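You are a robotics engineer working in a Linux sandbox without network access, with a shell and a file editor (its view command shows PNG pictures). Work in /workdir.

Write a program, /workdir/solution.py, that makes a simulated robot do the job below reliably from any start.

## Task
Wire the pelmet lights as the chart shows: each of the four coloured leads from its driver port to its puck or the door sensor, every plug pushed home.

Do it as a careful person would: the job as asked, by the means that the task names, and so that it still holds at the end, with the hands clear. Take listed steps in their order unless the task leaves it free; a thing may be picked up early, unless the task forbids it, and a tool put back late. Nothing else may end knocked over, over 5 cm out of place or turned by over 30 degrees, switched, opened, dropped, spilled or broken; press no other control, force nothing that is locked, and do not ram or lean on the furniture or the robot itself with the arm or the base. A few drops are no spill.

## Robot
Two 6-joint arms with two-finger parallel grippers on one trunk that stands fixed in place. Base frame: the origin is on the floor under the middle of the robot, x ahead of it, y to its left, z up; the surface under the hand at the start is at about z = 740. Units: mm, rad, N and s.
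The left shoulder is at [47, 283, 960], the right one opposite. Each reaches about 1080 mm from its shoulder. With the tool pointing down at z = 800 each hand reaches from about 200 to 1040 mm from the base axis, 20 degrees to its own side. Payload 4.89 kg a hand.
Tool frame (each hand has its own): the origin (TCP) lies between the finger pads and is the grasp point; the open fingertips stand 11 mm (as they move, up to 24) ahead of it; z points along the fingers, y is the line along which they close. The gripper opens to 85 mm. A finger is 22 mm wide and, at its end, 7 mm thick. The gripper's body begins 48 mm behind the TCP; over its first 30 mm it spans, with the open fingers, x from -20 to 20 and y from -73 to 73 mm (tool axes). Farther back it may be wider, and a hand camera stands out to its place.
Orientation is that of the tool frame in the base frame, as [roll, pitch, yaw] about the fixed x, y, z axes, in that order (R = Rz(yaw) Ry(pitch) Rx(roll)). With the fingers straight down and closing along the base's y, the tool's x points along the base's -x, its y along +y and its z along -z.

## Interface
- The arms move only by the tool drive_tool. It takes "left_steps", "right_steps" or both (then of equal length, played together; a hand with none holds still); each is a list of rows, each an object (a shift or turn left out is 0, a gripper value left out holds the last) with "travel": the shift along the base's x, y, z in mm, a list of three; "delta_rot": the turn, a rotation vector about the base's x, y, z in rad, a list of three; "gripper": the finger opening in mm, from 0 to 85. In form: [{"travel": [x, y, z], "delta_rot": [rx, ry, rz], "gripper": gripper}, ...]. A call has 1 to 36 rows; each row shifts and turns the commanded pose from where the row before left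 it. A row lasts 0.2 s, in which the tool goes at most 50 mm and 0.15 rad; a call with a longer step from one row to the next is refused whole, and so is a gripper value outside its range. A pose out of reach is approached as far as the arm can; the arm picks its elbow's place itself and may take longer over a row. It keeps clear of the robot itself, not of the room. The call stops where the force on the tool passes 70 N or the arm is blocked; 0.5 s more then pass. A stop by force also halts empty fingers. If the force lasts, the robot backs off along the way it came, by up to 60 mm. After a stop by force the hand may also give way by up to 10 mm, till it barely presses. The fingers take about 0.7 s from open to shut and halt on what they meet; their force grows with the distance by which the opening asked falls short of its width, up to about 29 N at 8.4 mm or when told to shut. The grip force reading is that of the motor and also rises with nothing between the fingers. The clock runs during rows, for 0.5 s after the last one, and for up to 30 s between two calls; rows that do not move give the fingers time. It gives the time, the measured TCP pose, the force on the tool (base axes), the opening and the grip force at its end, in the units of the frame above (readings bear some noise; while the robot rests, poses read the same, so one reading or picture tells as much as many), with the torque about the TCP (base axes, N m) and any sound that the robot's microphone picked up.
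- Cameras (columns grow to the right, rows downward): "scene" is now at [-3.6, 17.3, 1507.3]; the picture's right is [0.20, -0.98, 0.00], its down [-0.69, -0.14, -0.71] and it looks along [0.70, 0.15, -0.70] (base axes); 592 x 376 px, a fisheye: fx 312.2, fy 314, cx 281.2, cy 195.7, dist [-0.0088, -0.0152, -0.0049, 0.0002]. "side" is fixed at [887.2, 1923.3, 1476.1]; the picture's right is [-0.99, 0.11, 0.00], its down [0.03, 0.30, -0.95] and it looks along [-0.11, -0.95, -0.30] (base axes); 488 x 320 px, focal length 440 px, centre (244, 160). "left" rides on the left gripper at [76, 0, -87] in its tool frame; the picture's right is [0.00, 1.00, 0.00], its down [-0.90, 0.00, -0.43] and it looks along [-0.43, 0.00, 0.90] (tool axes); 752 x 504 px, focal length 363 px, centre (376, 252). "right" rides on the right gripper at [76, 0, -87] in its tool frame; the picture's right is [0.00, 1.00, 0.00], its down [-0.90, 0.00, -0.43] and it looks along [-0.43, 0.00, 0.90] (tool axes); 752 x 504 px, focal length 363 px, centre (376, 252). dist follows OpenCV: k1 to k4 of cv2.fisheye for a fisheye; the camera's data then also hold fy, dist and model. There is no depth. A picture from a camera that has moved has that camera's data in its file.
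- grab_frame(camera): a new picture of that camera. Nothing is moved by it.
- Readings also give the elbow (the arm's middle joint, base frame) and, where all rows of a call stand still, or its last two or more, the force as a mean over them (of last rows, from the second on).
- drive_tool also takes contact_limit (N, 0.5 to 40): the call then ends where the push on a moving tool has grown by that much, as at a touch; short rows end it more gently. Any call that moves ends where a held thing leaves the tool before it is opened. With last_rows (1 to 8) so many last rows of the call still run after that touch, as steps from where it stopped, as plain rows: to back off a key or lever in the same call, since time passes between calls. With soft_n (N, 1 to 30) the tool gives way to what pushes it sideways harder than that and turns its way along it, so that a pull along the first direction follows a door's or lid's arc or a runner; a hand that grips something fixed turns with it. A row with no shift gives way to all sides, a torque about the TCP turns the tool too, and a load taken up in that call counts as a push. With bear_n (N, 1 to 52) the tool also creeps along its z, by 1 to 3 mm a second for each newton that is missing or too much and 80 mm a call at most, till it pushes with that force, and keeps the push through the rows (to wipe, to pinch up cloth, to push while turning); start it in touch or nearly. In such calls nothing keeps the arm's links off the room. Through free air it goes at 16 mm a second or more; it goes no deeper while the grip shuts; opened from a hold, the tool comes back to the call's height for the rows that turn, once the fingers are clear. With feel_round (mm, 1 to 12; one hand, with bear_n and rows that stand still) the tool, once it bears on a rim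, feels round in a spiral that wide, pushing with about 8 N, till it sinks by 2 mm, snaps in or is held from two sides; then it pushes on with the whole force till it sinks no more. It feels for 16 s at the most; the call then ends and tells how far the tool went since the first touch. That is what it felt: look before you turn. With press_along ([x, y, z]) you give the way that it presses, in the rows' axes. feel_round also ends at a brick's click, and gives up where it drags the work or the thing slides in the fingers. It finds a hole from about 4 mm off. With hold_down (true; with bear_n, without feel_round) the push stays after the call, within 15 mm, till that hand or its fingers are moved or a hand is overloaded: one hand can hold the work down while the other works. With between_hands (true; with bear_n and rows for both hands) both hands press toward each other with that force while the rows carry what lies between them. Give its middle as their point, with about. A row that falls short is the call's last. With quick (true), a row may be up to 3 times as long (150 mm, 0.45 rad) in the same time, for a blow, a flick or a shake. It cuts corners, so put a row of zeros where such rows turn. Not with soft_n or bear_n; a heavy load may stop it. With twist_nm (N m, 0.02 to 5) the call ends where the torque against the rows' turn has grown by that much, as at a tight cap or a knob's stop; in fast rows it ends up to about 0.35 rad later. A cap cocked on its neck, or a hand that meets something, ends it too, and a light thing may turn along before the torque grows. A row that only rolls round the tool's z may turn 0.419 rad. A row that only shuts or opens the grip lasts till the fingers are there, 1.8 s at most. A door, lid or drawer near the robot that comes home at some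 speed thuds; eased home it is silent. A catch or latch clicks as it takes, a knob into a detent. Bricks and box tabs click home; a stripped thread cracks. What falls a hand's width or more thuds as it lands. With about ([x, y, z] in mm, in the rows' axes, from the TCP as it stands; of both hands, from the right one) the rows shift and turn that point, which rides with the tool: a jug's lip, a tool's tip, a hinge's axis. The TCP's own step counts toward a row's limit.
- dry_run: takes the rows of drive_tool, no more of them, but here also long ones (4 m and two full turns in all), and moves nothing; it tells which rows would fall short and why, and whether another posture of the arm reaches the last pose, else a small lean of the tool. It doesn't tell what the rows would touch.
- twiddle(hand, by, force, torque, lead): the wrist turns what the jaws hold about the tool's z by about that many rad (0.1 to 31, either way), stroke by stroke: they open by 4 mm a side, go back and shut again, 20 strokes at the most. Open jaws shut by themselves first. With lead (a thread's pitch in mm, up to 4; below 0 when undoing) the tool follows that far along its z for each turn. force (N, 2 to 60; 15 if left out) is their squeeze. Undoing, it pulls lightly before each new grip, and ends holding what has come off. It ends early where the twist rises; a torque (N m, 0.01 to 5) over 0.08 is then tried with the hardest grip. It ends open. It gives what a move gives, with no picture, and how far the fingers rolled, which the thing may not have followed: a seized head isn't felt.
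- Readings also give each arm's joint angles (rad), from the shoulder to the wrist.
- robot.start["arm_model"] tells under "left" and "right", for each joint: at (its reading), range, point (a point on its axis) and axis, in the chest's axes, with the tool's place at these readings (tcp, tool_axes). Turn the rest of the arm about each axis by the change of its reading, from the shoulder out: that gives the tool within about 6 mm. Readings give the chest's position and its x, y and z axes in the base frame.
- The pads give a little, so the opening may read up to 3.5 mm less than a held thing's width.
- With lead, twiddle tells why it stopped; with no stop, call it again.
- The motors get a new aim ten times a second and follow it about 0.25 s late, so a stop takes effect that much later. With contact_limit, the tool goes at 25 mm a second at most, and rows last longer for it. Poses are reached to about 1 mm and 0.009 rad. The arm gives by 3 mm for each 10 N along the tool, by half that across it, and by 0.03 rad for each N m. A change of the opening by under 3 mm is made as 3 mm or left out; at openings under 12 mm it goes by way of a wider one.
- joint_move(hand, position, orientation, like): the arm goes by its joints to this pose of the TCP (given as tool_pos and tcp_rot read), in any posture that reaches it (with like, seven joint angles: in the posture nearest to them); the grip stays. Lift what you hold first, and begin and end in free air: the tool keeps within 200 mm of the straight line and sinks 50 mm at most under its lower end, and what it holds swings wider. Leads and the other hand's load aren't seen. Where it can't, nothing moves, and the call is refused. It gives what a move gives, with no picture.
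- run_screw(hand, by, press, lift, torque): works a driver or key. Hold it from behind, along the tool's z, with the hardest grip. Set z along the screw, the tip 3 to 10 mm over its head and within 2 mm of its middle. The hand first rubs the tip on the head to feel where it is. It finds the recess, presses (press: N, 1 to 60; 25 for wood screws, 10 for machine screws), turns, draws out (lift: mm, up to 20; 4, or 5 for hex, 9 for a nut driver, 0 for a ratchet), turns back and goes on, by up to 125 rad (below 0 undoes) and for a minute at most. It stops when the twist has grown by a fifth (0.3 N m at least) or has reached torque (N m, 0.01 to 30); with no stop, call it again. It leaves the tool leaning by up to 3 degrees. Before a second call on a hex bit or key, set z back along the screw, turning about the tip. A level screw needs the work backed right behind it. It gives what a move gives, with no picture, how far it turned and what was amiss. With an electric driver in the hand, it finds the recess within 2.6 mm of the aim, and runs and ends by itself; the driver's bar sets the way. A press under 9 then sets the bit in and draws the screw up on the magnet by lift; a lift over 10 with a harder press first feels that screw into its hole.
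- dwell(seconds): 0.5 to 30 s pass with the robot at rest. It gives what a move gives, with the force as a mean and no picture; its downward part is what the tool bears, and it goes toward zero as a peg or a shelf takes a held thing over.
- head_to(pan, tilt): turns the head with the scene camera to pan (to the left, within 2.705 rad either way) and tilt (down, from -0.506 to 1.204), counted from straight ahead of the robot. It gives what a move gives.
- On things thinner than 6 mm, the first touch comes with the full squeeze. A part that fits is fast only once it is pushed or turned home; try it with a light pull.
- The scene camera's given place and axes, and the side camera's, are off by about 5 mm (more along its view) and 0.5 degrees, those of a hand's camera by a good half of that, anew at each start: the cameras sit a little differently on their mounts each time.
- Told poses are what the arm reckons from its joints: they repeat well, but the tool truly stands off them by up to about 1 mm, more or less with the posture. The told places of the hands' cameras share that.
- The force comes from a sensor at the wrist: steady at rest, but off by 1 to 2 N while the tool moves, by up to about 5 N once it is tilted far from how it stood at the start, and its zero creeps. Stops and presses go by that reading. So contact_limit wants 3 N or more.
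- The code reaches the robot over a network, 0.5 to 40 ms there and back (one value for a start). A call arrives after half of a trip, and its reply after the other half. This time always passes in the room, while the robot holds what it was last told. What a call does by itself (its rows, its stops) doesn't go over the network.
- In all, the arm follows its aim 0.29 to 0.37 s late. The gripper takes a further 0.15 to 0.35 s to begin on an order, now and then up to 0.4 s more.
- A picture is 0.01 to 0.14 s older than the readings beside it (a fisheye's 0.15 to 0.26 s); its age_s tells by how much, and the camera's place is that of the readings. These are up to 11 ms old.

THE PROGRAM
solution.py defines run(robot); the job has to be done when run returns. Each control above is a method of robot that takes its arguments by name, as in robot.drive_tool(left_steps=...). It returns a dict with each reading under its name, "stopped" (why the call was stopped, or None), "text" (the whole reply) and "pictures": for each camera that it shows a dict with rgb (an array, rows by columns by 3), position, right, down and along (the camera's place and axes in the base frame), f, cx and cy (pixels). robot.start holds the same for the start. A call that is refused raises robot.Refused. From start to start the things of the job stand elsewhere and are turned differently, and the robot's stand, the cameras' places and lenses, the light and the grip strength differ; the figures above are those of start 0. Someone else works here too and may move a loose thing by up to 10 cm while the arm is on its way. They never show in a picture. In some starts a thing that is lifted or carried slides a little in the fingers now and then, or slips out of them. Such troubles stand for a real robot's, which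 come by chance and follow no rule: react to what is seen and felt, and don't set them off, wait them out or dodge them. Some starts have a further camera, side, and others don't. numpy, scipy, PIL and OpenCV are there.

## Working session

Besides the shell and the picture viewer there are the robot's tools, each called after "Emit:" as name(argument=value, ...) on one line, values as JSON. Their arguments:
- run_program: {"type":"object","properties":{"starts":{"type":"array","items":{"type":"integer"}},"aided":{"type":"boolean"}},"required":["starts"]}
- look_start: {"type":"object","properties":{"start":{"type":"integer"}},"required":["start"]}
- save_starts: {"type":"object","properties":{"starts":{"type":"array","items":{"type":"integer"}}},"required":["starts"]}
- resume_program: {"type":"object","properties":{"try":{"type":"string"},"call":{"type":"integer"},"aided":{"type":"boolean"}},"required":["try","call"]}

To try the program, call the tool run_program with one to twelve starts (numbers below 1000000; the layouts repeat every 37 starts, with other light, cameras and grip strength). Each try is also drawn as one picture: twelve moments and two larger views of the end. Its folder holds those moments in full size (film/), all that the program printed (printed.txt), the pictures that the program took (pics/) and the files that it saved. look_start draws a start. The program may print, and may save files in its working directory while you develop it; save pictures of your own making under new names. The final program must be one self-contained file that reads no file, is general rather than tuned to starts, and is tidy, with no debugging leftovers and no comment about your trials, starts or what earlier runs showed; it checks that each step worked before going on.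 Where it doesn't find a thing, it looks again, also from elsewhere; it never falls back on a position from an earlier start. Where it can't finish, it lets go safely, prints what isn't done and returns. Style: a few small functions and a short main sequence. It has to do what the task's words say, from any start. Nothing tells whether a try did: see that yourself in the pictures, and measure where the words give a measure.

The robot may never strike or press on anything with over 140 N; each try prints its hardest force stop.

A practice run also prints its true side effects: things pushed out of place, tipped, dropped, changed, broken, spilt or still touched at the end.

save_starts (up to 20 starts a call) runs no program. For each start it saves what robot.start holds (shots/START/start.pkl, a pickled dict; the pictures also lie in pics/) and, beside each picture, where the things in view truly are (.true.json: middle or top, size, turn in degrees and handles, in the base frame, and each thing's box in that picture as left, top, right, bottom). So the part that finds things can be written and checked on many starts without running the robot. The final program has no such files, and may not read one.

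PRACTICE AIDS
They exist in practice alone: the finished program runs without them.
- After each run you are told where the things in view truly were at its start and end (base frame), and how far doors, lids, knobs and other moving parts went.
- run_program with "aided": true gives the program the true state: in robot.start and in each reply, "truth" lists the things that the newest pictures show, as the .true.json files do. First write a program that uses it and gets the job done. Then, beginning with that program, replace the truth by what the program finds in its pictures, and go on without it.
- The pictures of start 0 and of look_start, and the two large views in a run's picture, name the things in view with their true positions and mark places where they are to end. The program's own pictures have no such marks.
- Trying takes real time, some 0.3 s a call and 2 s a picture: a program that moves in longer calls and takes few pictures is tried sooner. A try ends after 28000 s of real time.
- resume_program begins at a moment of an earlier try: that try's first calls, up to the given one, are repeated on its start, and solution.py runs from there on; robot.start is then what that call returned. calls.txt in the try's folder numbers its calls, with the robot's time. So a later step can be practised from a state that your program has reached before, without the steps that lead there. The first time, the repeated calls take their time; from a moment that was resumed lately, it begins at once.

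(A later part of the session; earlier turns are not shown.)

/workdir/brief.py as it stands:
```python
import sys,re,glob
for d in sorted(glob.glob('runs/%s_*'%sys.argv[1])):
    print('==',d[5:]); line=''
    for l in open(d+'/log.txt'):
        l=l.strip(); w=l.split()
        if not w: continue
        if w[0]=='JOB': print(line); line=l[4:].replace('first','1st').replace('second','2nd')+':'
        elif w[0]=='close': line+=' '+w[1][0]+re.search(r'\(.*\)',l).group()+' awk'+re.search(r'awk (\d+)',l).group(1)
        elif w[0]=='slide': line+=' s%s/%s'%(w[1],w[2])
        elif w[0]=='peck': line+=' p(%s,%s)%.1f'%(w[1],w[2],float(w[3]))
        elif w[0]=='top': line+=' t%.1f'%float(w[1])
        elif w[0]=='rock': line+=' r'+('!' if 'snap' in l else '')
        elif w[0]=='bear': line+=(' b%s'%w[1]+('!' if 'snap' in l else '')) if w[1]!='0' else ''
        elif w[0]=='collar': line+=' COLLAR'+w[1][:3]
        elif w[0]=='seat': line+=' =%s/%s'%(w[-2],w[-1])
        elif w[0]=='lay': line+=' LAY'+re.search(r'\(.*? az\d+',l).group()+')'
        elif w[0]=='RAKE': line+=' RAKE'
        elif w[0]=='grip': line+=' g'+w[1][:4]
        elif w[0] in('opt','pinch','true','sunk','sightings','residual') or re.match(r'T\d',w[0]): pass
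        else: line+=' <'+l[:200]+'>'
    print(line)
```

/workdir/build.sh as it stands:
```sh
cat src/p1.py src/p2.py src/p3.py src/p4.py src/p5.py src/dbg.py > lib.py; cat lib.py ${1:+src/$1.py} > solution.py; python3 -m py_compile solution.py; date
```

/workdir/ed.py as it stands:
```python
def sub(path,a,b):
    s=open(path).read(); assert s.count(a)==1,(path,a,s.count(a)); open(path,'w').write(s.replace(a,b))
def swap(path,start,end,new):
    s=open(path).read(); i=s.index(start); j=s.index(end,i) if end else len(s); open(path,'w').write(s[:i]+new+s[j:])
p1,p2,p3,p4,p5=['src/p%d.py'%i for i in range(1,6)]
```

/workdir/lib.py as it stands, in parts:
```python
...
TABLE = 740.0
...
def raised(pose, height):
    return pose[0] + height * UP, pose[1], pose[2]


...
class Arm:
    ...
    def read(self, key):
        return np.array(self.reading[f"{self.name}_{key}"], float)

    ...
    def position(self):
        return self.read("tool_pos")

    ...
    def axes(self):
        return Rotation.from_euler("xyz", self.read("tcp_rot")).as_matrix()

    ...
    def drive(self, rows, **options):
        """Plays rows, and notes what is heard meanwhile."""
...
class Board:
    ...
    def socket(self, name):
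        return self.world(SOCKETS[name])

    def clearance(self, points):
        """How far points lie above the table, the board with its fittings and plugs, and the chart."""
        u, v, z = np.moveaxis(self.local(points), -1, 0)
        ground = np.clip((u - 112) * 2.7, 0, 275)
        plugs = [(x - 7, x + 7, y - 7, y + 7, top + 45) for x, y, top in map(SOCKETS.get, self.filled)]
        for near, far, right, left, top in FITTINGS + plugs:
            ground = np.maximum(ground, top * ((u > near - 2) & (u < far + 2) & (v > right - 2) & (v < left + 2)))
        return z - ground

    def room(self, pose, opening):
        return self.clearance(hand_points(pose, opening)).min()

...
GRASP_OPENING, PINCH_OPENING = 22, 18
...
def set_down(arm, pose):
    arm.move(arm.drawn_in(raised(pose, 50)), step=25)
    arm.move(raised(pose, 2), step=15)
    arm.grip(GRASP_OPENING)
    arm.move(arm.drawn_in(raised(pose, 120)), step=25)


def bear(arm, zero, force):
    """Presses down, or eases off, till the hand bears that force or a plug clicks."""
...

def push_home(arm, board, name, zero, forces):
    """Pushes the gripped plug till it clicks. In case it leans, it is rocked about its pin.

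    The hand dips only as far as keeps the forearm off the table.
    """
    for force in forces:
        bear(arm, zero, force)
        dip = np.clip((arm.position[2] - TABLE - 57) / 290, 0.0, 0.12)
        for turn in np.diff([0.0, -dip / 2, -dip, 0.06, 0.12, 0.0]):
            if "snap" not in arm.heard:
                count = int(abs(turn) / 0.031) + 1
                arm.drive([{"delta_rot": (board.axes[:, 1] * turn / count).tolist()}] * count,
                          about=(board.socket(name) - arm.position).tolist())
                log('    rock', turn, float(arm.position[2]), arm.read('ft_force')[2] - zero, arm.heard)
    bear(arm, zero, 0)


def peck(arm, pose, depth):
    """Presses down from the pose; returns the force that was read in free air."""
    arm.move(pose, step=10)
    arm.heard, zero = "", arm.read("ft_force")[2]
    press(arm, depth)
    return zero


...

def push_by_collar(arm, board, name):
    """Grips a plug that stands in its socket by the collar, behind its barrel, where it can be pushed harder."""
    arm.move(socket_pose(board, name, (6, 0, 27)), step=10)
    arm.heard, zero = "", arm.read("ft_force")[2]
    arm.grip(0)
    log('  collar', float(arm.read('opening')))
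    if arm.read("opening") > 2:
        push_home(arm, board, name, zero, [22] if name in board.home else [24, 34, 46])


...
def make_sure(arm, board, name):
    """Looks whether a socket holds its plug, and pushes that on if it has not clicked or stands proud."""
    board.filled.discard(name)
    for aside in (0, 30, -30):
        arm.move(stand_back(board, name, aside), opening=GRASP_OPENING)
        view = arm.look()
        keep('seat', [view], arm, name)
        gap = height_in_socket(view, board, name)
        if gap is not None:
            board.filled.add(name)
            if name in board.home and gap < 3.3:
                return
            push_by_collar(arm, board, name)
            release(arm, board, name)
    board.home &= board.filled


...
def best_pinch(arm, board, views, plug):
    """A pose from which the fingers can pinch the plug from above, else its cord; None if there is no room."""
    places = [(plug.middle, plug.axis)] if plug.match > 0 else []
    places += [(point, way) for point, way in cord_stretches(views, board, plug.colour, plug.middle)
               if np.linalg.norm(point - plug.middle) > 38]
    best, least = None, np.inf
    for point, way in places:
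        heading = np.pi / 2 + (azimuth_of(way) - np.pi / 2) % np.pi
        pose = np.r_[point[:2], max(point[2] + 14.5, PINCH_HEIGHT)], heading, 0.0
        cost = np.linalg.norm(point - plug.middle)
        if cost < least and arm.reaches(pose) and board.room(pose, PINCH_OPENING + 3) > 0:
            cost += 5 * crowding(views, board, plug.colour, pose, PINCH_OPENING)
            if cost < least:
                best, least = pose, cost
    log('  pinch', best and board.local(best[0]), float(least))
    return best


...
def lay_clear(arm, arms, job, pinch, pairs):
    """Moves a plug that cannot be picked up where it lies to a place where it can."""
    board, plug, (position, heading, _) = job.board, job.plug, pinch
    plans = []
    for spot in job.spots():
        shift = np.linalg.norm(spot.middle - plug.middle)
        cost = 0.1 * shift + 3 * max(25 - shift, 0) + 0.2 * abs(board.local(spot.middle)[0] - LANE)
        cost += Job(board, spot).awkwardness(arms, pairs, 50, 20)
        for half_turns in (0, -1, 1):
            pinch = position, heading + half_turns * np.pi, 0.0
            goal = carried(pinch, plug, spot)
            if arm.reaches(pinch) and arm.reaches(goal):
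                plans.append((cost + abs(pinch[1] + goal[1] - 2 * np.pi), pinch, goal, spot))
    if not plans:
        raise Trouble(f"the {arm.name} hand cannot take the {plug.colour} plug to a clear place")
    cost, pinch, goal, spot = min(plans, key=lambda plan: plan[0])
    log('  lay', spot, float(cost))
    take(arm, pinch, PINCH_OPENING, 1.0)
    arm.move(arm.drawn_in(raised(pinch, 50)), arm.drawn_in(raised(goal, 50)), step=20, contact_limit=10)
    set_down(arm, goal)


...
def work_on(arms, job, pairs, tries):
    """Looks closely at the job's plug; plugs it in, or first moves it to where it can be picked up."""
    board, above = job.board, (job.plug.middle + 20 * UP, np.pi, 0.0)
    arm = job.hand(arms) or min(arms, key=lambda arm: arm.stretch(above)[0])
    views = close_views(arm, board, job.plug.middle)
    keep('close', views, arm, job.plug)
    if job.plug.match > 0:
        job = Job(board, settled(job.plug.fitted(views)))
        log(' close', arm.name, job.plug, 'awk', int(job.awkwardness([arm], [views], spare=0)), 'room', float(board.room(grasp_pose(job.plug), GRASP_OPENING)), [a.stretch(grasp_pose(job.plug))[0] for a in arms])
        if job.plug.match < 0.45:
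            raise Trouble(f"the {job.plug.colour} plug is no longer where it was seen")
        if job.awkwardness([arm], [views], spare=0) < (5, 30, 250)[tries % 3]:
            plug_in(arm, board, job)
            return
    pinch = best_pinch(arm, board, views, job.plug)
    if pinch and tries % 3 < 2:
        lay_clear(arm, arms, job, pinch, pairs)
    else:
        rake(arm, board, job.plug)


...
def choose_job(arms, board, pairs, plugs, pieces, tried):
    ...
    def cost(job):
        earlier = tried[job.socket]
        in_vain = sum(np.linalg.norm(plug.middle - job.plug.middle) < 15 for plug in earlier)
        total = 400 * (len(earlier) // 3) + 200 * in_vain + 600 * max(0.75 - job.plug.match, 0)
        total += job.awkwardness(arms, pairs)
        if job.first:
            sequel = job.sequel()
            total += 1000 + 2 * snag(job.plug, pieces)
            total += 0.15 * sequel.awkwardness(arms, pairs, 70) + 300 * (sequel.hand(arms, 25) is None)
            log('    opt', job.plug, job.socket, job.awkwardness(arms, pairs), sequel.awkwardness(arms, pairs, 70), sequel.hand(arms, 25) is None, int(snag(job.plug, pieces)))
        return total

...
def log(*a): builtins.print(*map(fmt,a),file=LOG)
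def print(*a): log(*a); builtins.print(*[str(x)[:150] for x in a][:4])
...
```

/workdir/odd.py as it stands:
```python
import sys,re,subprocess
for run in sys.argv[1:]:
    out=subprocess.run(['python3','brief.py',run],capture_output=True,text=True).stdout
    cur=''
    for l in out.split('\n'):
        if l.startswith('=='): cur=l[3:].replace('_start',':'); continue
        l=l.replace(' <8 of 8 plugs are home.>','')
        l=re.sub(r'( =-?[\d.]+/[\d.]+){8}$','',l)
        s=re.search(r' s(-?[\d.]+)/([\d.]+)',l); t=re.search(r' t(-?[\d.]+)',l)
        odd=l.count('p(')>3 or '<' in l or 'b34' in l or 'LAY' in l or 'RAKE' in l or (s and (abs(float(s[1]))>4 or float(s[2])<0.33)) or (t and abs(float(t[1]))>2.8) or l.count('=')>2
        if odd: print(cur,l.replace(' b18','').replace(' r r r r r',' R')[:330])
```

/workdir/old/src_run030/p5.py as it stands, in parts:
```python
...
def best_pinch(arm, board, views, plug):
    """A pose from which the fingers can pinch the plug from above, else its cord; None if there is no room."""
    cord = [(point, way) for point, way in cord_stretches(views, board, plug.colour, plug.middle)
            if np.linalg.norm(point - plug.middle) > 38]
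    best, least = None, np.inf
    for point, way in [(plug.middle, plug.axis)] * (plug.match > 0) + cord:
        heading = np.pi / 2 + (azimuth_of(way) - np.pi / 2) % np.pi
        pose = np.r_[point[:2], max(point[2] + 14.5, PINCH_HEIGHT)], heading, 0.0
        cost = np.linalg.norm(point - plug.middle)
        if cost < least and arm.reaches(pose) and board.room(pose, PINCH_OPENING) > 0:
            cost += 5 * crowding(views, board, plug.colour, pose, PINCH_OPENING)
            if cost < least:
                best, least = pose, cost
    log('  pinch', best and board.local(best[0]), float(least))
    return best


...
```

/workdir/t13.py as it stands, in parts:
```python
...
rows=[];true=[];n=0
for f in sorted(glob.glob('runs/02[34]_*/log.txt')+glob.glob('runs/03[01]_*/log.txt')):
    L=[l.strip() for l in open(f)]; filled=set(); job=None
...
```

Emit:
resume_program(try="runs/036_start229", call=80, aided=true)

```text
start 229: the program ran to its end; ended at 150 s after 10 calls; force stops 0; side effects: loom red flex a is still touched; picture: runs/037_start229/film.png
truly, at the start (base frame, mm): blue lighting lead middle [591.0, -96.0, 743.0]; blue lead plug middle [589.0, 70.0, 746.0], turned -1.0 degrees; blue lead plug middle [584.0, -262.0, 746.0], turned 179.0 degrees; green lighting lead middle [674.0, 327.0, 743.0]; green lead plug middle [643.0, 164.0, 746.0], turned 169.0 degrees; green lead plug middle [703.0, 491.0, 746.0], turned -10.0 degrees; black lighting lead middle [575.0, 277.0, 743.0]; black lead plug middle [558.0, 111.0, 746.0], turned 176.0 degrees; black lead plug middle [582.0, 442.0, 746.0], turned -4.0 degrees; red lighting lead middle [632.0, -99.0, 743.0]; red lead plug middle [632.0, 70.0, 746.0], turned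 -1.0 degrees; red lead plug middle [625.0, -267.0, 746.0], turned 179.0 degrees; lighting chart middle [1017.0, 157.0, 873.0], turned -77.0 degrees
truly, at the end (base frame, mm): blue lighting lead middle [591.0, -96.0, 743.0]; blue lead plug middle [589.0, 70.0, 746.0], turned -1.0 degrees; green lighting lead middle [674.0, 327.0, 743.0]; green lead plug middle [643.0, 164.0, 746.0], turned 169.0 degrees; green lead plug middle [703.0, 491.0, 746.0], turned -10.0 degrees; black lighting lead middle [575.0, 277.0, 743.0]; black lead plug middle [558.0, 111.0, 746.0], turned 176.0 degrees; black lead plug middle [582.0, 442.0, 746.0], turned -4.0 degrees; red lighting lead middle [736.0, -38.0, 787.0]; red lead plug middle [754.0, 30.0, 798.0], turned 5.0 degrees; lighting chart middle [1017.0, 157.0, 873.0], turned -77.0 degrees
[737.9  30.1 839.6] [-2.4 -2.5 -2.3] 22.0 None [([753.0, 30.0, 802.0], 1, 5.0)]
[737.5  29.9 840. ] [-3.7 -2.8 -1.3] 6.8 None [([754.0, 30.0, 802.0], 2, 5.0)]
[736.5  30.  838.5] [-6.3 -3.3 21.3] 6.4 None [([754.0, 30.0, 802.0], 3, 5.0)]
[734.2  30.4 833.3] [-2.6 -3.  15.4] 6.0 'snap' [([753.0, 30.0, 798.0], 1, 4.0)]
[734.4  30.2 834. ] [-5.1 -2.2 -2.4] 6.0 None [([754.0, 30.0, 798.0], 1, 5.0)]
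```

```bash
cd /workdir; python3 - <<'E'
import glob,re,numpy as np
D=[]
for f in glob.glob('runs/02[34]_*/log.txt')+glob.glob('runs/03[016]_*/log.txt'):
    on=False
    for l in map(str.strip,open(f)):
        if l.startswith('JOB'): on=False
        if l.startswith('seat'): z0=840 if 'port' in l else 830; on=False
        if l.startswith('collar'): on=True; lo=0
        if on and l.startswith(('bear','rock')):
            w=l.split()
            if 'snap' in l: D.append((lo,float(w[2])-z0)); on=False
            else: lo=min(lo,float(w[2])-z0)
D=np.array(D); print(len(D),'lowest before snap',np.sort(D[:,0])[:8],'at snap',np.sort(D[:,1])[:8])
from ed import *
swap(p4,'def push_home(','def peck','''def push_home(arm, board, name, zero, forces):
    """Pushes the gripped plug till it clicks or the fingers slide down it. In case it leans, it is rocked too.

    The rocking hand dips only as far as keeps the forearm off the table.
    """
    lowest = arm.position[2] - 13
    for force in forces:
        if arm.position[2] > lowest:
            bear(arm, zero, force)
        dip = np.clip((arm.position[2] - TABLE - 57) / 290, 0.0, 0.12)
        for turn in np.diff([0.0, -dip / 2, -dip, 0.06, 0.12, 0.0]):
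            if "snap" not in arm.heard and arm.position[2] > lowest:
                count = int(abs(turn) / 0.031) + 1
                arm.drive([{"delta_rot": (board.axes[:, 1] * turn / count).tolist()}] * count,
                          about=(board.socket(name) - arm.position).tolist())
                log('    rock', turn, float(arm.position[2]), arm.read('ft_force')[2] - zero, arm.heard)
    bear(arm, zero, 0)


''')
sub(p4,"def push_by_collar(arm, board, name):","def push_by_collar(arm, board, name, forces):")
sub(p4,"[22] if name in board.home else [24, 34, 46])","forces)")
sub(p4,"    for aside in (0, 30, -30):\n","    for aside, forces in ((0, [24, 34]), (30, [24, 34]), (-30, [34, 45])):\n")
sub(p4,"            push_by_collar(arm, board, name)\n","            push_by_collar(arm, board, name, [22] if name in board.home else forces)\n")
sub(p2,"(u > near - 2) & (u < far + 2) & (v > right - 2) & (v < left + 2)","(u > near - 4) & (u < far + 4) & (v > right - 4) & (v < left + 4)")
sub(p5,"board.room(pose, PINCH_OPENING + 3) > 0","board.room(pose, PINCH_OPENING) > 0")
sub(p5,"    set_down(arm, goal)\n","    set_down(arm, raised(goal, max(-board.room(goal, GRASP_OPENING), 0.0)))\n")
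sub(p5,"(5, 30, 250)[tries % 3]","(5, 30, 250, 0)[tries % 4]")
sub(p5,"if pinch and tries % 3 < 2:","if pinch and tries % 4 != 2:")
sub(p5,"(len(earlier) // 3)","(len(earlier) // 4)")
E
grep -n "room(" src/p[1-5].py | cut -c1-150
```

```text
138 lowest before snap [-10.   -9.1  -8.3  -8.2  -7.6  -7.2  -6.5  -6.3] at snap [-13.1 -12.7 -12.3 -10.5 -10.3 -10.2 -10.1 -10. ]
src/p1.py:219:        if abs(pose[2]) < 0.9 and arm.reaches(pose) and (board is None or board.room(pose, 85) > 60):
src/p2.py:28:    def room(self, pose, opening):
src/p5.py:102:                if arm.reaches(pose, spare) and self.board.room(pose, GRASP_OPENING) > 0:
src/p5.py:148:        if cost < least and arm.reaches(pose) and board.room(pose, PINCH_OPENING) > 0:
src/p5.py:185:    set_down(arm, raised(goal, max(-board.room(goal, GRASP_OPENING), 0.0)))
src/p5.py:194:        if all(arm.reaches(pose) and board.room(pose, 0) > 0 for pose in poses):
src/p5.py:214:        log(' close', arm.name, job.plug, 'awk', int(job.awkwardness([arm], [views], spare=0)), 'room', float(board.room(grasp_pose(job.
```

```bash
cd /workdir; sh build.sh; rm -rf old/src_run038; cp -r src old/src_run038; grep -c "def run" solution.py
```

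```text
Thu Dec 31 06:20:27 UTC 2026
1
```

Emit:
run_program(starts=[236,237,238,239,240,242,244,245,246,248,249,250])

```text
start 236: the program ran to its end; ended at 665 s after 393 calls; force stops 0; side effects: none; picture: runs/038_start236/film.png
truly, at the start (base frame, mm): blue lighting lead middle [769.0, -404.0, 743.0]; blue lead plug middle [754.0, -238.0, 746.0], turned 5.0 degrees; green lighting lead middle [810.0, 93.0, 743.0]; green lead plug middle [775.0, -70.0, 746.0], turned 169.0 degrees; green lead plug middle [837.0, 257.0, 746.0], turned -11.0 degrees; black lighting lead middle [749.0, 169.0, 743.0]; black lead plug middle [703.0, 9.0, 746.0], turned 165.0 degrees; red lighting lead middle [741.0, -231.0, 744.0]; red lead plug middle [721.0, -63.0, 746.0], turned 13.0 degrees; red lead plug middle [793.0, -392.0, 746.0], turned -160.0 degrees
truly, at the end (base frame, mm): blue lighting lead middle [914.0, 53.0, 833.0]; blue lead plug middle [903.0, -50.0, 800.0], turned -176.0 degrees; green lighting lead middle [929.0, 6.0, 841.0]; green lead plug middle [904.0, -90.0, 800.0], turned -32.0 degrees; green lead plug middle [874.0, 60.0, 791.0], turned 0.0 degrees; black lighting lead middle [925.0, -224.0, 844.0]; black lead plug middle [874.0, -280.0, 790.0], turned -176.0 degrees; black lead plug middle [904.0, -130.0, 800.0], turned -130.0 degrees; red lighting lead middle [917.0, -280.0, 847.0]; red lead plug middle [903.0, -170.0, 798.0], turned 6.0 degrees
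8 of 8 plugs are home.

start 237: the program ran to its end; ended at 697 s after 419 calls; force stops 0; side effects: none; picture: runs/038_start237/film.png
truly, at the start (base frame, mm): blue lighting lead middle [580.0, -188.0, 743.0]; blue lead plug middle [595.0, -22.0, 746.0], turned -7.0 degrees; blue lead plug middle [556.0, -353.0, 746.0], turned 173.0 degrees; green lighting lead middle [649.0, 222.0, 743.0]; green lead plug middle [656.0, 55.0, 746.0], turned -176.0 degrees; green lead plug middle [634.0, 387.0, 746.0], turned 4.0 degrees; black lighting lead middle [565.0, 211.0, 743.0]; black lead plug middle [573.0, 45.0, 746.0], turned -176.0 degrees; black lead plug middle [549.0, 376.0, 746.0], turned 4.0 degrees; red lighting lead middle [688.0, -175.0, 743.0]; red lead plug middle [696.0, -6.0, 746.0], turned -1.0 degrees; red lead plug middle [685.0, -343.0, 746.0], turned 178.0 degrees
truly, at the end (base frame, mm): blue lighting lead middle [764.0, 221.0, 839.0]; blue lead plug middle [753.0, 100.0, 800.0], turned -79.0 degrees; green lighting lead middle [776.0, 158.0, 843.0]; green lead plug middle [754.0, 60.0, 800.0], turned -32.0 degrees; green lead plug middle [723.0, 210.0, 791.0], turned 4.0 degrees; black lighting lead middle [773.0, -71.0, 847.0]; black lead plug middle [724.0, -130.0, 790.0], turned -177.0 degrees; black lead plug middle [753.0, 20.0, 800.0], turned -105.0 degrees; red lighting lead middle [765.0, -139.0, 847.0]; red lead plug middle [753.0, -20.0, 798.0], turned -96.0 degrees; red lead plug middle [724.0, -240.0, 789.0], turned 179.0 degrees
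8 of 8 plugs are home.

start 238: the program ran to its end; ended at 764 s after 457 calls; force stops 0; side effects: none; picture: runs/038_start238/film.png
truly, at the start (base frame, mm): blue lighting lead middle [698.0, -269.0, 743.0]; blue lead plug middle [681.0, -103.0, 746.0], turned 4.0 degrees; blue lead plug middle [706.0, -435.0, 746.0], turned -176.0 degrees; green lighting lead middle [699.0, 223.0, 743.0]; green lead plug middle [677.0, 57.0, 746.0], turned 174.0 degrees; green lead plug middle [712.0, 388.0, 746.0], turned -6.0 degrees; black lighting lead middle [629.0, 215.0, 743.0]; black lead plug middle [637.0, 49.0, 746.0], turned -176.0 degrees; black lead plug middle [613.0, 380.0, 746.0], turned 4.0 degrees; red lighting lead middle [715.0, -161.0, 743.0]; red lead plug middle [722.0, 8.0, 746.0], turned -3.0 degrees; red lead plug middle [694.0, -328.0, 746.0], turned -45.0 degrees
truly, at the end (base frame, mm): blue lighting lead middle [813.0, 201.0, 833.0]; blue lead plug middle [804.0, 100.0, 801.0], turned 177.0 degrees; green lighting lead middle [831.0, 124.0, 834.0]; green lead plug middle [803.0, 60.0, 800.0], turned -180.0 degrees; green lead plug middle [774.0, 210.0, 790.0], turned -128.0 degrees; black lighting lead middle [827.0, -76.0, 836.0]; black lead plug middle [774.0, -131.0, 790.0], turned 176.0 degrees; black lead plug middle [803.0, 20.0, 800.0], turned -146.0 degrees; red lighting lead middle [814.0, -125.0, 834.0]; red lead plug middle [803.0, -20.0, 799.0], turned 4.0 degrees; red lead plug middle [774.0, -240.0, 788.0], turned -77.0 degrees
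8 of 8 plugs are home.

start 239: the program ran to its end; ended at 696 s after 410 calls; force stops 0; side effects: none; picture: runs/038_start239/film.png
truly, at the start (base frame, mm): blue lighting lead middle [771.0, -332.0, 743.0]; blue lead plug middle [730.0, -171.0, 746.0], turned 13.0 degrees; blue lead plug middle [805.0, -495.0, 746.0], turned -167.0 degrees; green lighting lead middle [664.0, 138.0, 744.0]; green lead plug middle [652.0, -28.0, 746.0], turned 178.0 degrees; green lead plug middle [672.0, 304.0, 746.0], turned -13.0 degrees; black lighting lead middle [681.0, 248.0, 743.0]; black lead plug middle [704.0, 83.0, 746.0], turned -172.0 degrees; black lead plug middle [651.0, 411.0, 746.0], turned 8.0 degrees; red lighting lead middle [727.0, -264.0, 744.0]; red lead plug middle [746.0, -97.0, 746.0], turned 164.0 degrees; red lead plug middle [660.0, -423.0, 746.0], turned 165.0 degrees
truly, at the end (base frame, mm): blue lighting lead middle [863.0, 152.0, 833.0]; blue lead plug middle [853.0, 50.0, 800.0], turned 179.0 degrees; green lighting lead middle [880.0, 77.0, 841.0]; green lead plug middle [853.0, 10.0, 800.0], turned 177.0 degrees; green lead plug middle [823.0, 160.0, 791.0], turned -101.0 degrees; black lighting lead middle [868.0, -124.0, 834.0]; black lead plug middle [824.0, -180.0, 790.0], turned -179.0 degrees; black lead plug middle [853.0, -30.0, 800.0], turned -121.0 degrees; red lighting lead middle [864.0, -197.0, 829.0]; red lead plug middle [853.0, -70.0, 798.0], turned -173.0 degrees
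8 of 8 plugs are home.

start 240: the program ran to its end; ended at 855 s after 478 calls; force stops 0; side effects: none; picture: runs/038_start240/film.png
truly, at the start (base frame, mm): blue lighting lead middle [748.0, -235.0, 743.0]; blue lead plug middle [695.0, -77.0, 746.0], turned 17.0 degrees; blue lead plug middle [793.0, -395.0, 746.0], turned -163.0 degrees; green lighting lead middle [752.0, 102.0, 743.0]; green lead plug middle [783.0, -62.0, 746.0], turned -169.0 degrees; green lead plug middle [720.0, 265.0, 746.0], turned 11.0 degrees; black lighting lead middle [787.0, 194.0, 748.0]; black lead plug middle [785.0, 29.0, 746.0], turned -179.0 degrees; black lead plug middle [776.0, 361.0, 746.0], turned 2.0 degrees; red lighting lead middle [663.0, -277.0, 743.0]; red lead plug middle [655.0, -108.0, 746.0], turned 1.0 degrees; red lead plug middle [663.0, -445.0, 746.0], turned -179.0 degrees
truly, at the end (base frame, mm): blue lighting lead middle [867.0, 123.0, 835.0]; blue lead plug middle [853.0, 0.0, 800.0], turned -43.0 degrees; green lighting lead middle [869.0, 58.0, 840.0]; green lead plug middle [853.0, -40.0, 800.0], turned -15.0 degrees; green lead plug middle [824.0, 110.0, 790.0], turned 3.0 degrees; black lighting lead middle [845.0, -154.0, 803.0]; black lead plug middle [824.0, -230.0, 790.0], turned -13.0 degrees; black lead plug middle [853.0, -80.0, 800.0], turned -5.0 degrees; red lighting lead middle [863.0, -225.0, 840.0]; red lead plug middle [853.0, -120.0, 799.0], turned -5.0 degrees
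8 of 8 plugs are home.

start 242: the program ran to its end; ended at 721 s after 440 calls; force stops 0; side effects: none; picture: runs/038_start242/film.png
truly, at the start (base frame, mm): blue lighting lead middle [627.0, -233.0, 743.0]; blue lead plug middle [633.0, -67.0, 746.0], turned -4.0 degrees; blue lead plug middle [613.0, -399.0, 746.0], turned 177.0 degrees; green lighting lead middle [719.0, 300.0, 743.0]; green lead plug middle [678.0, 139.0, 746.0], turned 167.0 degrees; green lead plug middle [752.0, 463.0, 746.0], turned -13.0 degrees; black lighting lead middle [622.0, 173.0, 743.0]; black lead plug middle [608.0, 6.0, 746.0], turned 177.0 degrees; black lead plug middle [628.0, 338.0, 746.0], turned -3.0 degrees; red lighting lead middle [738.0, -182.0, 743.0]; red lead plug middle [733.0, -13.0, 746.0], turned 2.0 degrees; red lead plug middle [745.0, -350.0, 746.0], turned -178.0 degrees
truly, at the end (base frame, mm): blue lighting lead middle [815.0, 221.0, 838.0]; blue lead plug middle [803.0, 100.0, 800.0], turned -72.0 degrees; green lighting lead middle [829.0, 121.0, 832.0]; green lead plug middle [803.0, 60.0, 800.0], turned 178.0 degrees; green lead plug middle [775.0, 210.0, 790.0], turned -146.0 degrees; black lighting lead middle [827.0, -76.0, 840.0]; black lead plug middle [774.0, -130.0, 790.0], turned 176.0 degrees; black lead plug middle [803.0, 20.0, 800.0], turned -137.0 degrees; red lighting lead middle [812.0, -140.0, 845.0]; red lead plug middle [803.0, -20.0, 799.0], turned -103.0 degrees; red lead plug middle [774.0, -240.0, 788.0], turned 176.0 degrees
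Setback: the red plug is no longer where it was seen
8 of 8 plugs are home.

start 244: the program ran to its end; ended at 677 s after 405 calls; force stops 0; side effects: none; picture: runs/038_start244/film.png
truly, at the start (base frame, mm): blue lighting lead middle [692.0, -292.0, 743.0]; blue lead plug middle [687.0, -126.0, 746.0], turned 0.0 degrees; blue lead plug middle [689.0, -458.0, 746.0], turned -180.0 degrees; green lighting lead middle [769.0, 147.0, 743.0]; green lead plug middle [783.0, -20.0, 746.0], turned -174.0 degrees; green lead plug middle [747.0, 311.0, 746.0], turned 6.0 degrees; black lighting lead middle [714.0, 141.0, 743.0]; black lead plug middle [712.0, -26.0, 746.0], turned -179.0 degrees; black lead plug middle [708.0, 306.0, 746.0], turned 1.0 degrees; red lighting lead middle [785.0, -374.0, 743.0]; red lead plug middle [770.0, -206.0, 746.0], turned 7.0 degrees
truly, at the end (base frame, mm): blue lighting lead middle [861.0, 54.0, 835.0]; blue lead plug middle [853.0, -50.0, 800.0], turned -170.0 degrees; green lighting lead middle [879.0, 8.0, 837.0]; green lead plug middle [854.0, -90.0, 801.0], turned -31.0 degrees; green lead plug middle [824.0, 60.0, 790.0], turned 3.0 degrees; black lighting lead middle [874.0, -223.0, 840.0]; black lead plug middle [824.0, -280.0, 790.0], turned -178.0 degrees; black lead plug middle [852.0, -130.0, 801.0], turned -130.0 degrees; red lighting lead middle [866.0, -277.0, 846.0]; red lead plug middle [853.0, -170.0, 799.0], turned -1.0 degrees
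8 of 8 plugs are home.

start 245: the program ran to its end; ended at 730 s after 433 calls; force stops 0; side effects: none; picture: runs/038_start245/film.png
truly, at the start (base frame, mm): blue lighting lead middle [628.0, -320.0, 743.0]; blue lead plug middle [643.0, -155.0, 746.0], turned -7.0 degrees; blue lead plug middle [605.0, -485.0, 746.0], turned 174.0 degrees; green lighting lead middle [707.0, 85.0, 743.0]; green lead plug middle [648.0, -71.0, 746.0], turned 170.0 degrees; green lead plug middle [706.0, 256.0, 746.0], turned -10.0 degrees; black lighting lead middle [694.0, 243.0, 743.0]; black lead plug middle [664.0, 79.0, 746.0], turned 171.0 degrees; black lead plug middle [716.0, 407.0, 746.0], turned -9.0 degrees; red lighting lead middle [716.0, -213.0, 743.0]; red lead plug middle [723.0, -44.0, 746.0], turned -4.0 degrees; red lead plug middle [700.0, -381.0, 746.0], turned 176.0 degrees
truly, at the end (base frame, mm): blue lighting lead middle [815.0, 101.0, 832.0]; blue lead plug middle [803.0, 0.0, 801.0], turned 178.0 degrees; green lighting lead middle [820.0, 57.0, 811.0]; green lead plug middle [803.0, -41.0, 801.0], turned -14.0 degrees; green lead plug middle [775.0, 110.0, 790.0], turned -3.0 degrees; black lighting lead middle [825.0, -178.0, 837.0]; black lead plug middle [774.0, -230.0, 790.0], turned 176.0 degrees; black lead plug middle [803.0, -80.0, 800.0], turned -125.0 degrees; red lighting lead middle [813.0, -223.0, 838.0]; red lead plug middle [803.0, -120.0, 798.0], turned 9.0 degrees; red lead plug middle [774.0, -340.0, 790.0], turned -53.0 degrees
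8 of 8 plugs are home.

start 246: the program ran to its end; ended at 738 s after 459 calls; force stops 0; side effects: none; picture: runs/038_start246/film.png
truly, at the start (base frame, mm): blue lighting lead middle [698.0, -225.0, 744.0]; blue lead plug middle [643.0, -70.0, 746.0], turned -160.0 degrees; blue lead plug middle [746.0, -382.0, 746.0], turned 17.0 degrees; green lighting lead middle [736.0, 249.0, 743.0]; green lead plug middle [740.0, 82.0, 746.0], turned -180.0 degrees; black lighting lead middle [653.0, 174.0, 743.0]; black lead plug middle [652.0, 7.0, 746.0], turned -179.0 degrees; black lead plug middle [646.0, 339.0, 746.0], turned 1.0 degrees; red lighting lead middle [674.0, -263.0, 744.0]; red lead plug middle [691.0, -100.0, 747.0], turned -30.0 degrees; red lead plug middle [657.0, -427.0, 746.0], turned -180.0 degrees
truly, at the end (base frame, mm): blue lighting lead middle [813.0, 173.0, 831.0]; blue lead plug middle [804.0, 49.0, 801.0], turned -31.0 degrees; green lighting lead middle [829.0, 100.0, 850.0]; green lead plug middle [804.0, 9.0, 800.0], turned -54.0 degrees; green lead plug middle [775.0, 160.0, 791.0], turned -5.0 degrees; black lighting lead middle [827.0, -127.0, 842.0]; black lead plug middle [774.0, -180.0, 790.0], turned 175.0 degrees; black lead plug middle [803.0, -30.0, 800.0], turned -126.0 degrees; red lighting lead middle [816.0, -181.0, 842.0]; red lead plug middle [803.0, -70.0, 798.0], turned 4.0 degrees; red lead plug middle [774.0, -290.0, 788.0], turned -144.0 degrees
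8 of 8 plugs are home.

start 248: the program ran to its end; ended at 920 s after 536 calls; force stops 0; side effects: none; picture: runs/038_start248/film.png
truly, at the start (base frame, mm): blue lighting lead middle [615.0, -139.0, 743.0]; blue lead plug middle [625.0, 27.0, 746.0], turned -5.0 degrees; blue lead plug middle [596.0, -305.0, 746.0], turned 175.0 degrees; green lighting lead middle [725.0, 246.0, 743.0]; green lead plug middle [724.0, 80.0, 746.0], turned 176.0 degrees; green lead plug middle [747.0, 412.0, 746.0], turned -4.0 degrees; black lighting lead middle [668.0, 321.0, 743.0]; black lead plug middle [671.0, 155.0, 746.0], turned -177.0 degrees; black lead plug middle [656.0, 487.0, 746.0], turned 2.0 degrees; red lighting lead middle [724.0, -203.0, 743.0]; red lead plug middle [703.0, -35.0, 746.0], turned 6.0 degrees; red lead plug middle [737.0, -370.0, 746.0], turned -174.0 degrees
truly, at the end (base frame, mm): blue lighting lead middle [813.0, 203.0, 834.0]; blue lead plug middle [803.0, 100.0, 801.0], turned -179.0 degrees; green lighting lead middle [785.0, 120.0, 850.0]; green lead plug middle [803.0, 59.0, 800.0], turned 177.0 degrees; green lead plug middle [775.0, 210.0, 790.0], turned -92.0 degrees; black lighting lead middle [822.0, -69.0, 846.0]; black lead plug middle [774.0, -130.0, 790.0], turned -177.0 degrees; black lead plug middle [803.0, 20.0, 800.0], turned -128.0 degrees; red lighting lead middle [817.0, -125.0, 840.0]; red lead plug middle [803.0, -20.0, 798.0], turned -8.0 degrees; red lead plug middle [774.0, -240.0, 788.0], turned -32.0 degrees
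Setback: the plug did not touch the socket
8 of 8 plugs are home.

start 249: the program ran to its end; ended at 733 s after 418 calls; force stops 0; side effects: none; picture: runs/038_start249/film.png
truly, at the start (base frame, mm): blue lighting lead middle [666.0, -282.0, 743.0]; blue lead plug middle [665.0, -115.0, 746.0], turned -1.0 degrees; blue lead plug middle [659.0, -448.0, 746.0], turned 179.0 degrees; green lighting lead middle [696.0, 221.0, 743.0]; green lead plug middle [675.0, 56.0, 746.0], turned 174.0 degrees; green lead plug middle [709.0, 387.0, 746.0], turned -6.0 degrees; black lighting lead middle [643.0, 180.0, 743.0]; black lead plug middle [625.0, 14.0, 746.0], turned 175.0 degrees; black lead plug middle [652.0, 345.0, 746.0], turned -5.0 degrees; red lighting lead middle [722.0, -287.0, 743.0]; red lead plug middle [726.0, -117.0, 746.0], turned 4.0 degrees; red lead plug middle [752.0, -453.0, 746.0], turned -176.0 degrees
truly, at the end (base frame, mm): blue lighting lead middle [818.0, 172.0, 837.0]; blue lead plug middle [804.0, 50.0, 800.0], turned -76.0 degrees; green lighting lead middle [832.0, 75.0, 837.0]; green lead plug middle [803.0, 10.0, 801.0], turned -173.0 degrees; green lead plug middle [775.0, 160.0, 790.0], turned -130.0 degrees; black lighting lead middle [827.0, -125.0, 843.0]; black lead plug middle [774.0, -180.0, 790.0], turned 173.0 degrees; black lead plug middle [804.0, -30.0, 800.0], turned -127.0 degrees; red lighting lead middle [815.0, -178.0, 851.0]; red lead plug middle [803.0, -70.0, 798.0], turned 4.0 degrees; red lead plug middle [774.0, -290.0, 788.0], turned -141.0 degrees
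8 of 8 plugs are home.

start 250: the program ran to its end; ended at 772 s after 448 calls; force stops 0; side effects: none; picture: runs/038_start250/film.png
truly, at the start (base frame, mm): blue lighting lead middle [769.0, -367.0, 743.0]; blue lead plug middle [762.0, -200.0, 746.0], turned 4.0 degrees; blue lead plug middle [786.0, -532.0, 746.0], turned -176.0 degrees; green lighting lead middle [735.0, 74.0, 743.0]; green lead plug middle [745.0, -93.0, 746.0], turned -175.0 degrees; green lead plug middle [717.0, 239.0, 746.0], turned 4.0 degrees; black lighting lead middle [746.0, 193.0, 743.0]; black lead plug middle [721.0, 29.0, 746.0], turned -53.0 degrees; black lead plug middle [761.0, 358.0, 746.0], turned -7.0 degrees; red lighting lead middle [801.0, -293.0, 743.0]; red lead plug middle [803.0, -125.0, 746.0], turned -2.0 degrees; red lead plug middle [790.0, -461.0, 746.0], turned 178.0 degrees
truly, at the end (base frame, mm): blue lighting lead middle [913.0, 109.0, 839.0]; blue lead plug middle [903.0, 0.0, 800.0], turned -180.0 degrees; green lighting lead middle [903.0, 23.0, 829.0]; green lead plug middle [903.0, -40.0, 800.0], turned -179.0 degrees; green lead plug middle [874.0, 110.0, 790.0], turned -123.0 degrees; black lighting lead middle [908.0, -138.0, 818.0]; black lead plug middle [875.0, -230.0, 791.0], turned -62.0 degrees; black lead plug middle [904.0, -80.0, 801.0], turned 3.0 degrees; red lighting lead middle [915.0, -241.0, 842.0]; red lead plug middle [903.0, -120.0, 799.0], turned -128.0 degrees
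8 of 8 plugs are home.
```

```bash
cd /workdir; python3 odd.py 038 | cut -c1-230; python3 drag.py 038; echo; grep -v "^ *opt" runs/038_start242/log.txt | grep -B3 -A3 "no longer" | cut -c1-330; echo; grep -v "^ *opt" runs/038_start248/log.txt | grep -B6 -A5 "did not touch" | cut -c1-330; echo; grep -A22 "JOB red door sensor" runs/038_start245/log.txt | grep -v "^opt" | cut -c1-120 | tr '\n' ';'; grep "seat door sensor" runs/038_start245/log.txt
```

```text
038:240 blue puck 1 1st: l(-129.2,-16.7,5.8 az107 p0 m0.97) awk7 LAY(-120.0,33.3,5.8 az90) g12.5
038:242 red door port 2nd: r(-104.9,-109.6,4.7 az303 p-78 m0.19) awk300 <Setback: the red plug is no longer where it was seen>
038:248 red door sensor 2nd: r(-83.2,-232.1,5.3 az231 p0 m0.96) awk0 g12.0 t2.0 p(0,0)-0.9 p(2,0)-0.9 p(-2,0)-0.4 p(4,0)-0.2 p(-4,0)-0.3 p(6,0)-0.2 p(-6,0)-0.6 p(8,0)-0.3 p(-8,0)-0.2 p(1,2)-0.3 p(1,-2)-4.3 R =4.50/0.95 COLLAR8.1 b
038:248 blue puck 1 2nd: l(-77.3,265.5,5.3 az121 p0 m0.88) awk15 LAY(-120.0,232.6,5.3 az157) g2.40
038:248 green puck 2 2nd: l(-105.8,236.8,5.3 az127 p0 m0.88) awk0 g12.3 <Setback: the plug did not touch the socket>
038:248 black puck 3 1st: r(-102.0,108.4,5.3 az276 p0 m0.94) awk7 LAY(-120.0,58.4,5.3 az270) g12.0
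48 [(5, 2), (20, 1), (50, 1), (100, 0), (200, 0)]
88 038:246 4 red (-82.4, -92.7) blue 142

T314 [green(-96.7,98.9,6.2 az258 p0 m0.94) green(-22.9,422.7,6.2 az77 p0 m0.92) blue(-141.0,-107.5,6.2 az87 p0 m0.91) blue(-161.2,-438.4,6.2 az267 p0 m0.90) red(-103.7,-110.2,3.2 az15 p-69 m0.70)]
JOB red door port second
close right red(-104.9,-109.6,4.7 az303 p-78 m0.19) awk 300 room -33.56 [894.88 641.86]
Setback: the red plug is no longer where it was seen
T343 [red(-111.1,-104.1,6.2 az132 p0 m0.95) green(-96.9,99.8,6.2 az258 p0 m0.94) green(-23.3,422.5,6.2 az77 p0 m0.92) blue(-141.2,-107.6,6.2 az86 p0 m0.91) blue(-161.5,-438.4,6.2 az267 p0 m0.89)]
JOB red door port second
close right red(-110.2,-104.0,6.2 az133 p0 m0.95) awk 0 room 1.80 [809.95 633.51]

sunk -9.00 True
seat port 2 0.25 0.91
T569 [green(-104.8,236.2,5.3 az126 p0 m0.90) black(-102.8,110.9,5.3 az275 p0 m0.77) black(-116.1,450.2,8.2 az91 p-12 m0.71)]
JOB green puck 2 second
close left green(-105.8,236.8,5.3 az127 p0 m0.88) awk 0 room 0.97 [627.98 796.01]
grip 12.30 [ 0.7 -0.1  0.5] [0.5 1.1 2.6]
Setback: the plug did not touch the socket
T633 [green(-92.5,220.6,10.0 az145 p-20 m0.88) black(-103.1,108.0,5.3 az276 p0 m0.79) black(-115.9,448.8,8.6 az90 p-14 m0.70)]
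JOB green puck 2 second
close left green(-92.7,220.4,10.3 az145 p-22 m0.86) awk 0 room 9.68 [566.71 819.12]
grip 12.30 [-0.  -0.2 -0.1] [0.5 0.8 1.2]
top -0.94 10.00

JOB red door sensor second;close right red(-73.8,-242.9,5.7 az239 p0 m0.95) awk 0 room 1.37 [823.82 639.39];grip 12.40 [ 0.3  0.1 -0. ] [-0.2 -0.5 -1.2];top -2.44 6.20;peck 0 0 -4.00 [-0.4 -1.2  5.2];bear 18 807.00 16.60 ;rock -0.02 806.60 15.70 ;rock -0.02 806.10 17.00 ;rock 0.09 804.70 8.70 ;rock 0.06 805.10 7.50 ;rock -0.12 802.50 7.30 ;bear 0 802.70 -0.80 ;sunk -10.90 False;seat door sensor 2.75 0.97;collar 6.40;bear 24 825.60 22.10 snap;bear 0 827.90 -2.60 snap;seat door sensor 2.25 0.96;seat puck 1 0.00 0.73;seat puck 2 -0.50 0.92;seat port 1 0.25 0.99;seat port 2 1.25 0.89;seat door sensor 2.50 0.97;seat door sensor 2.75 0.97
seat door sensor 2.25 0.96
seat door sensor 2.50 0.97
```

```bash
cd /workdir; ls; ls src; cat build.sh src/build.sh 2>/dev/null; wc -l src/p*.py
```

```text
__pycache__
brief.py
build.sh
calan.py
colan.py
drag.py
ed.py
explib.py
geo.py
hv.py
lib.py
mont.py
odd.py
old
ortho.py
ov.py
pics
runs
shots
solution.py
src
start0
t1.py
t10.py
t11.py
t12.py
t13.py
t2.py
t3.py
t4.py
t5.py
t6.py
t7.py
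t8.py
t9.py
top.py
viz
dbg.py
exp1.py
exp2.py
exp3.py
exp4.py
exp5.py
exp6.py
exp7.py
exp8.py
exp9.py
p1.py
p2.py
p3.py
p4.py
p5.py
cat src/p1.py src/p2.py src/p3.py src/p4.py src/p5.py src/dbg.py > lib.py; cat lib.py ${1:+src/$1.py} > solution.py; python3 -m py_compile solution.py; date
  232 src/p1.py
  129 src/p2.py
  119 src/p3.py
  194 src/p4.py
  331 src/p5.py
 1005 total
```

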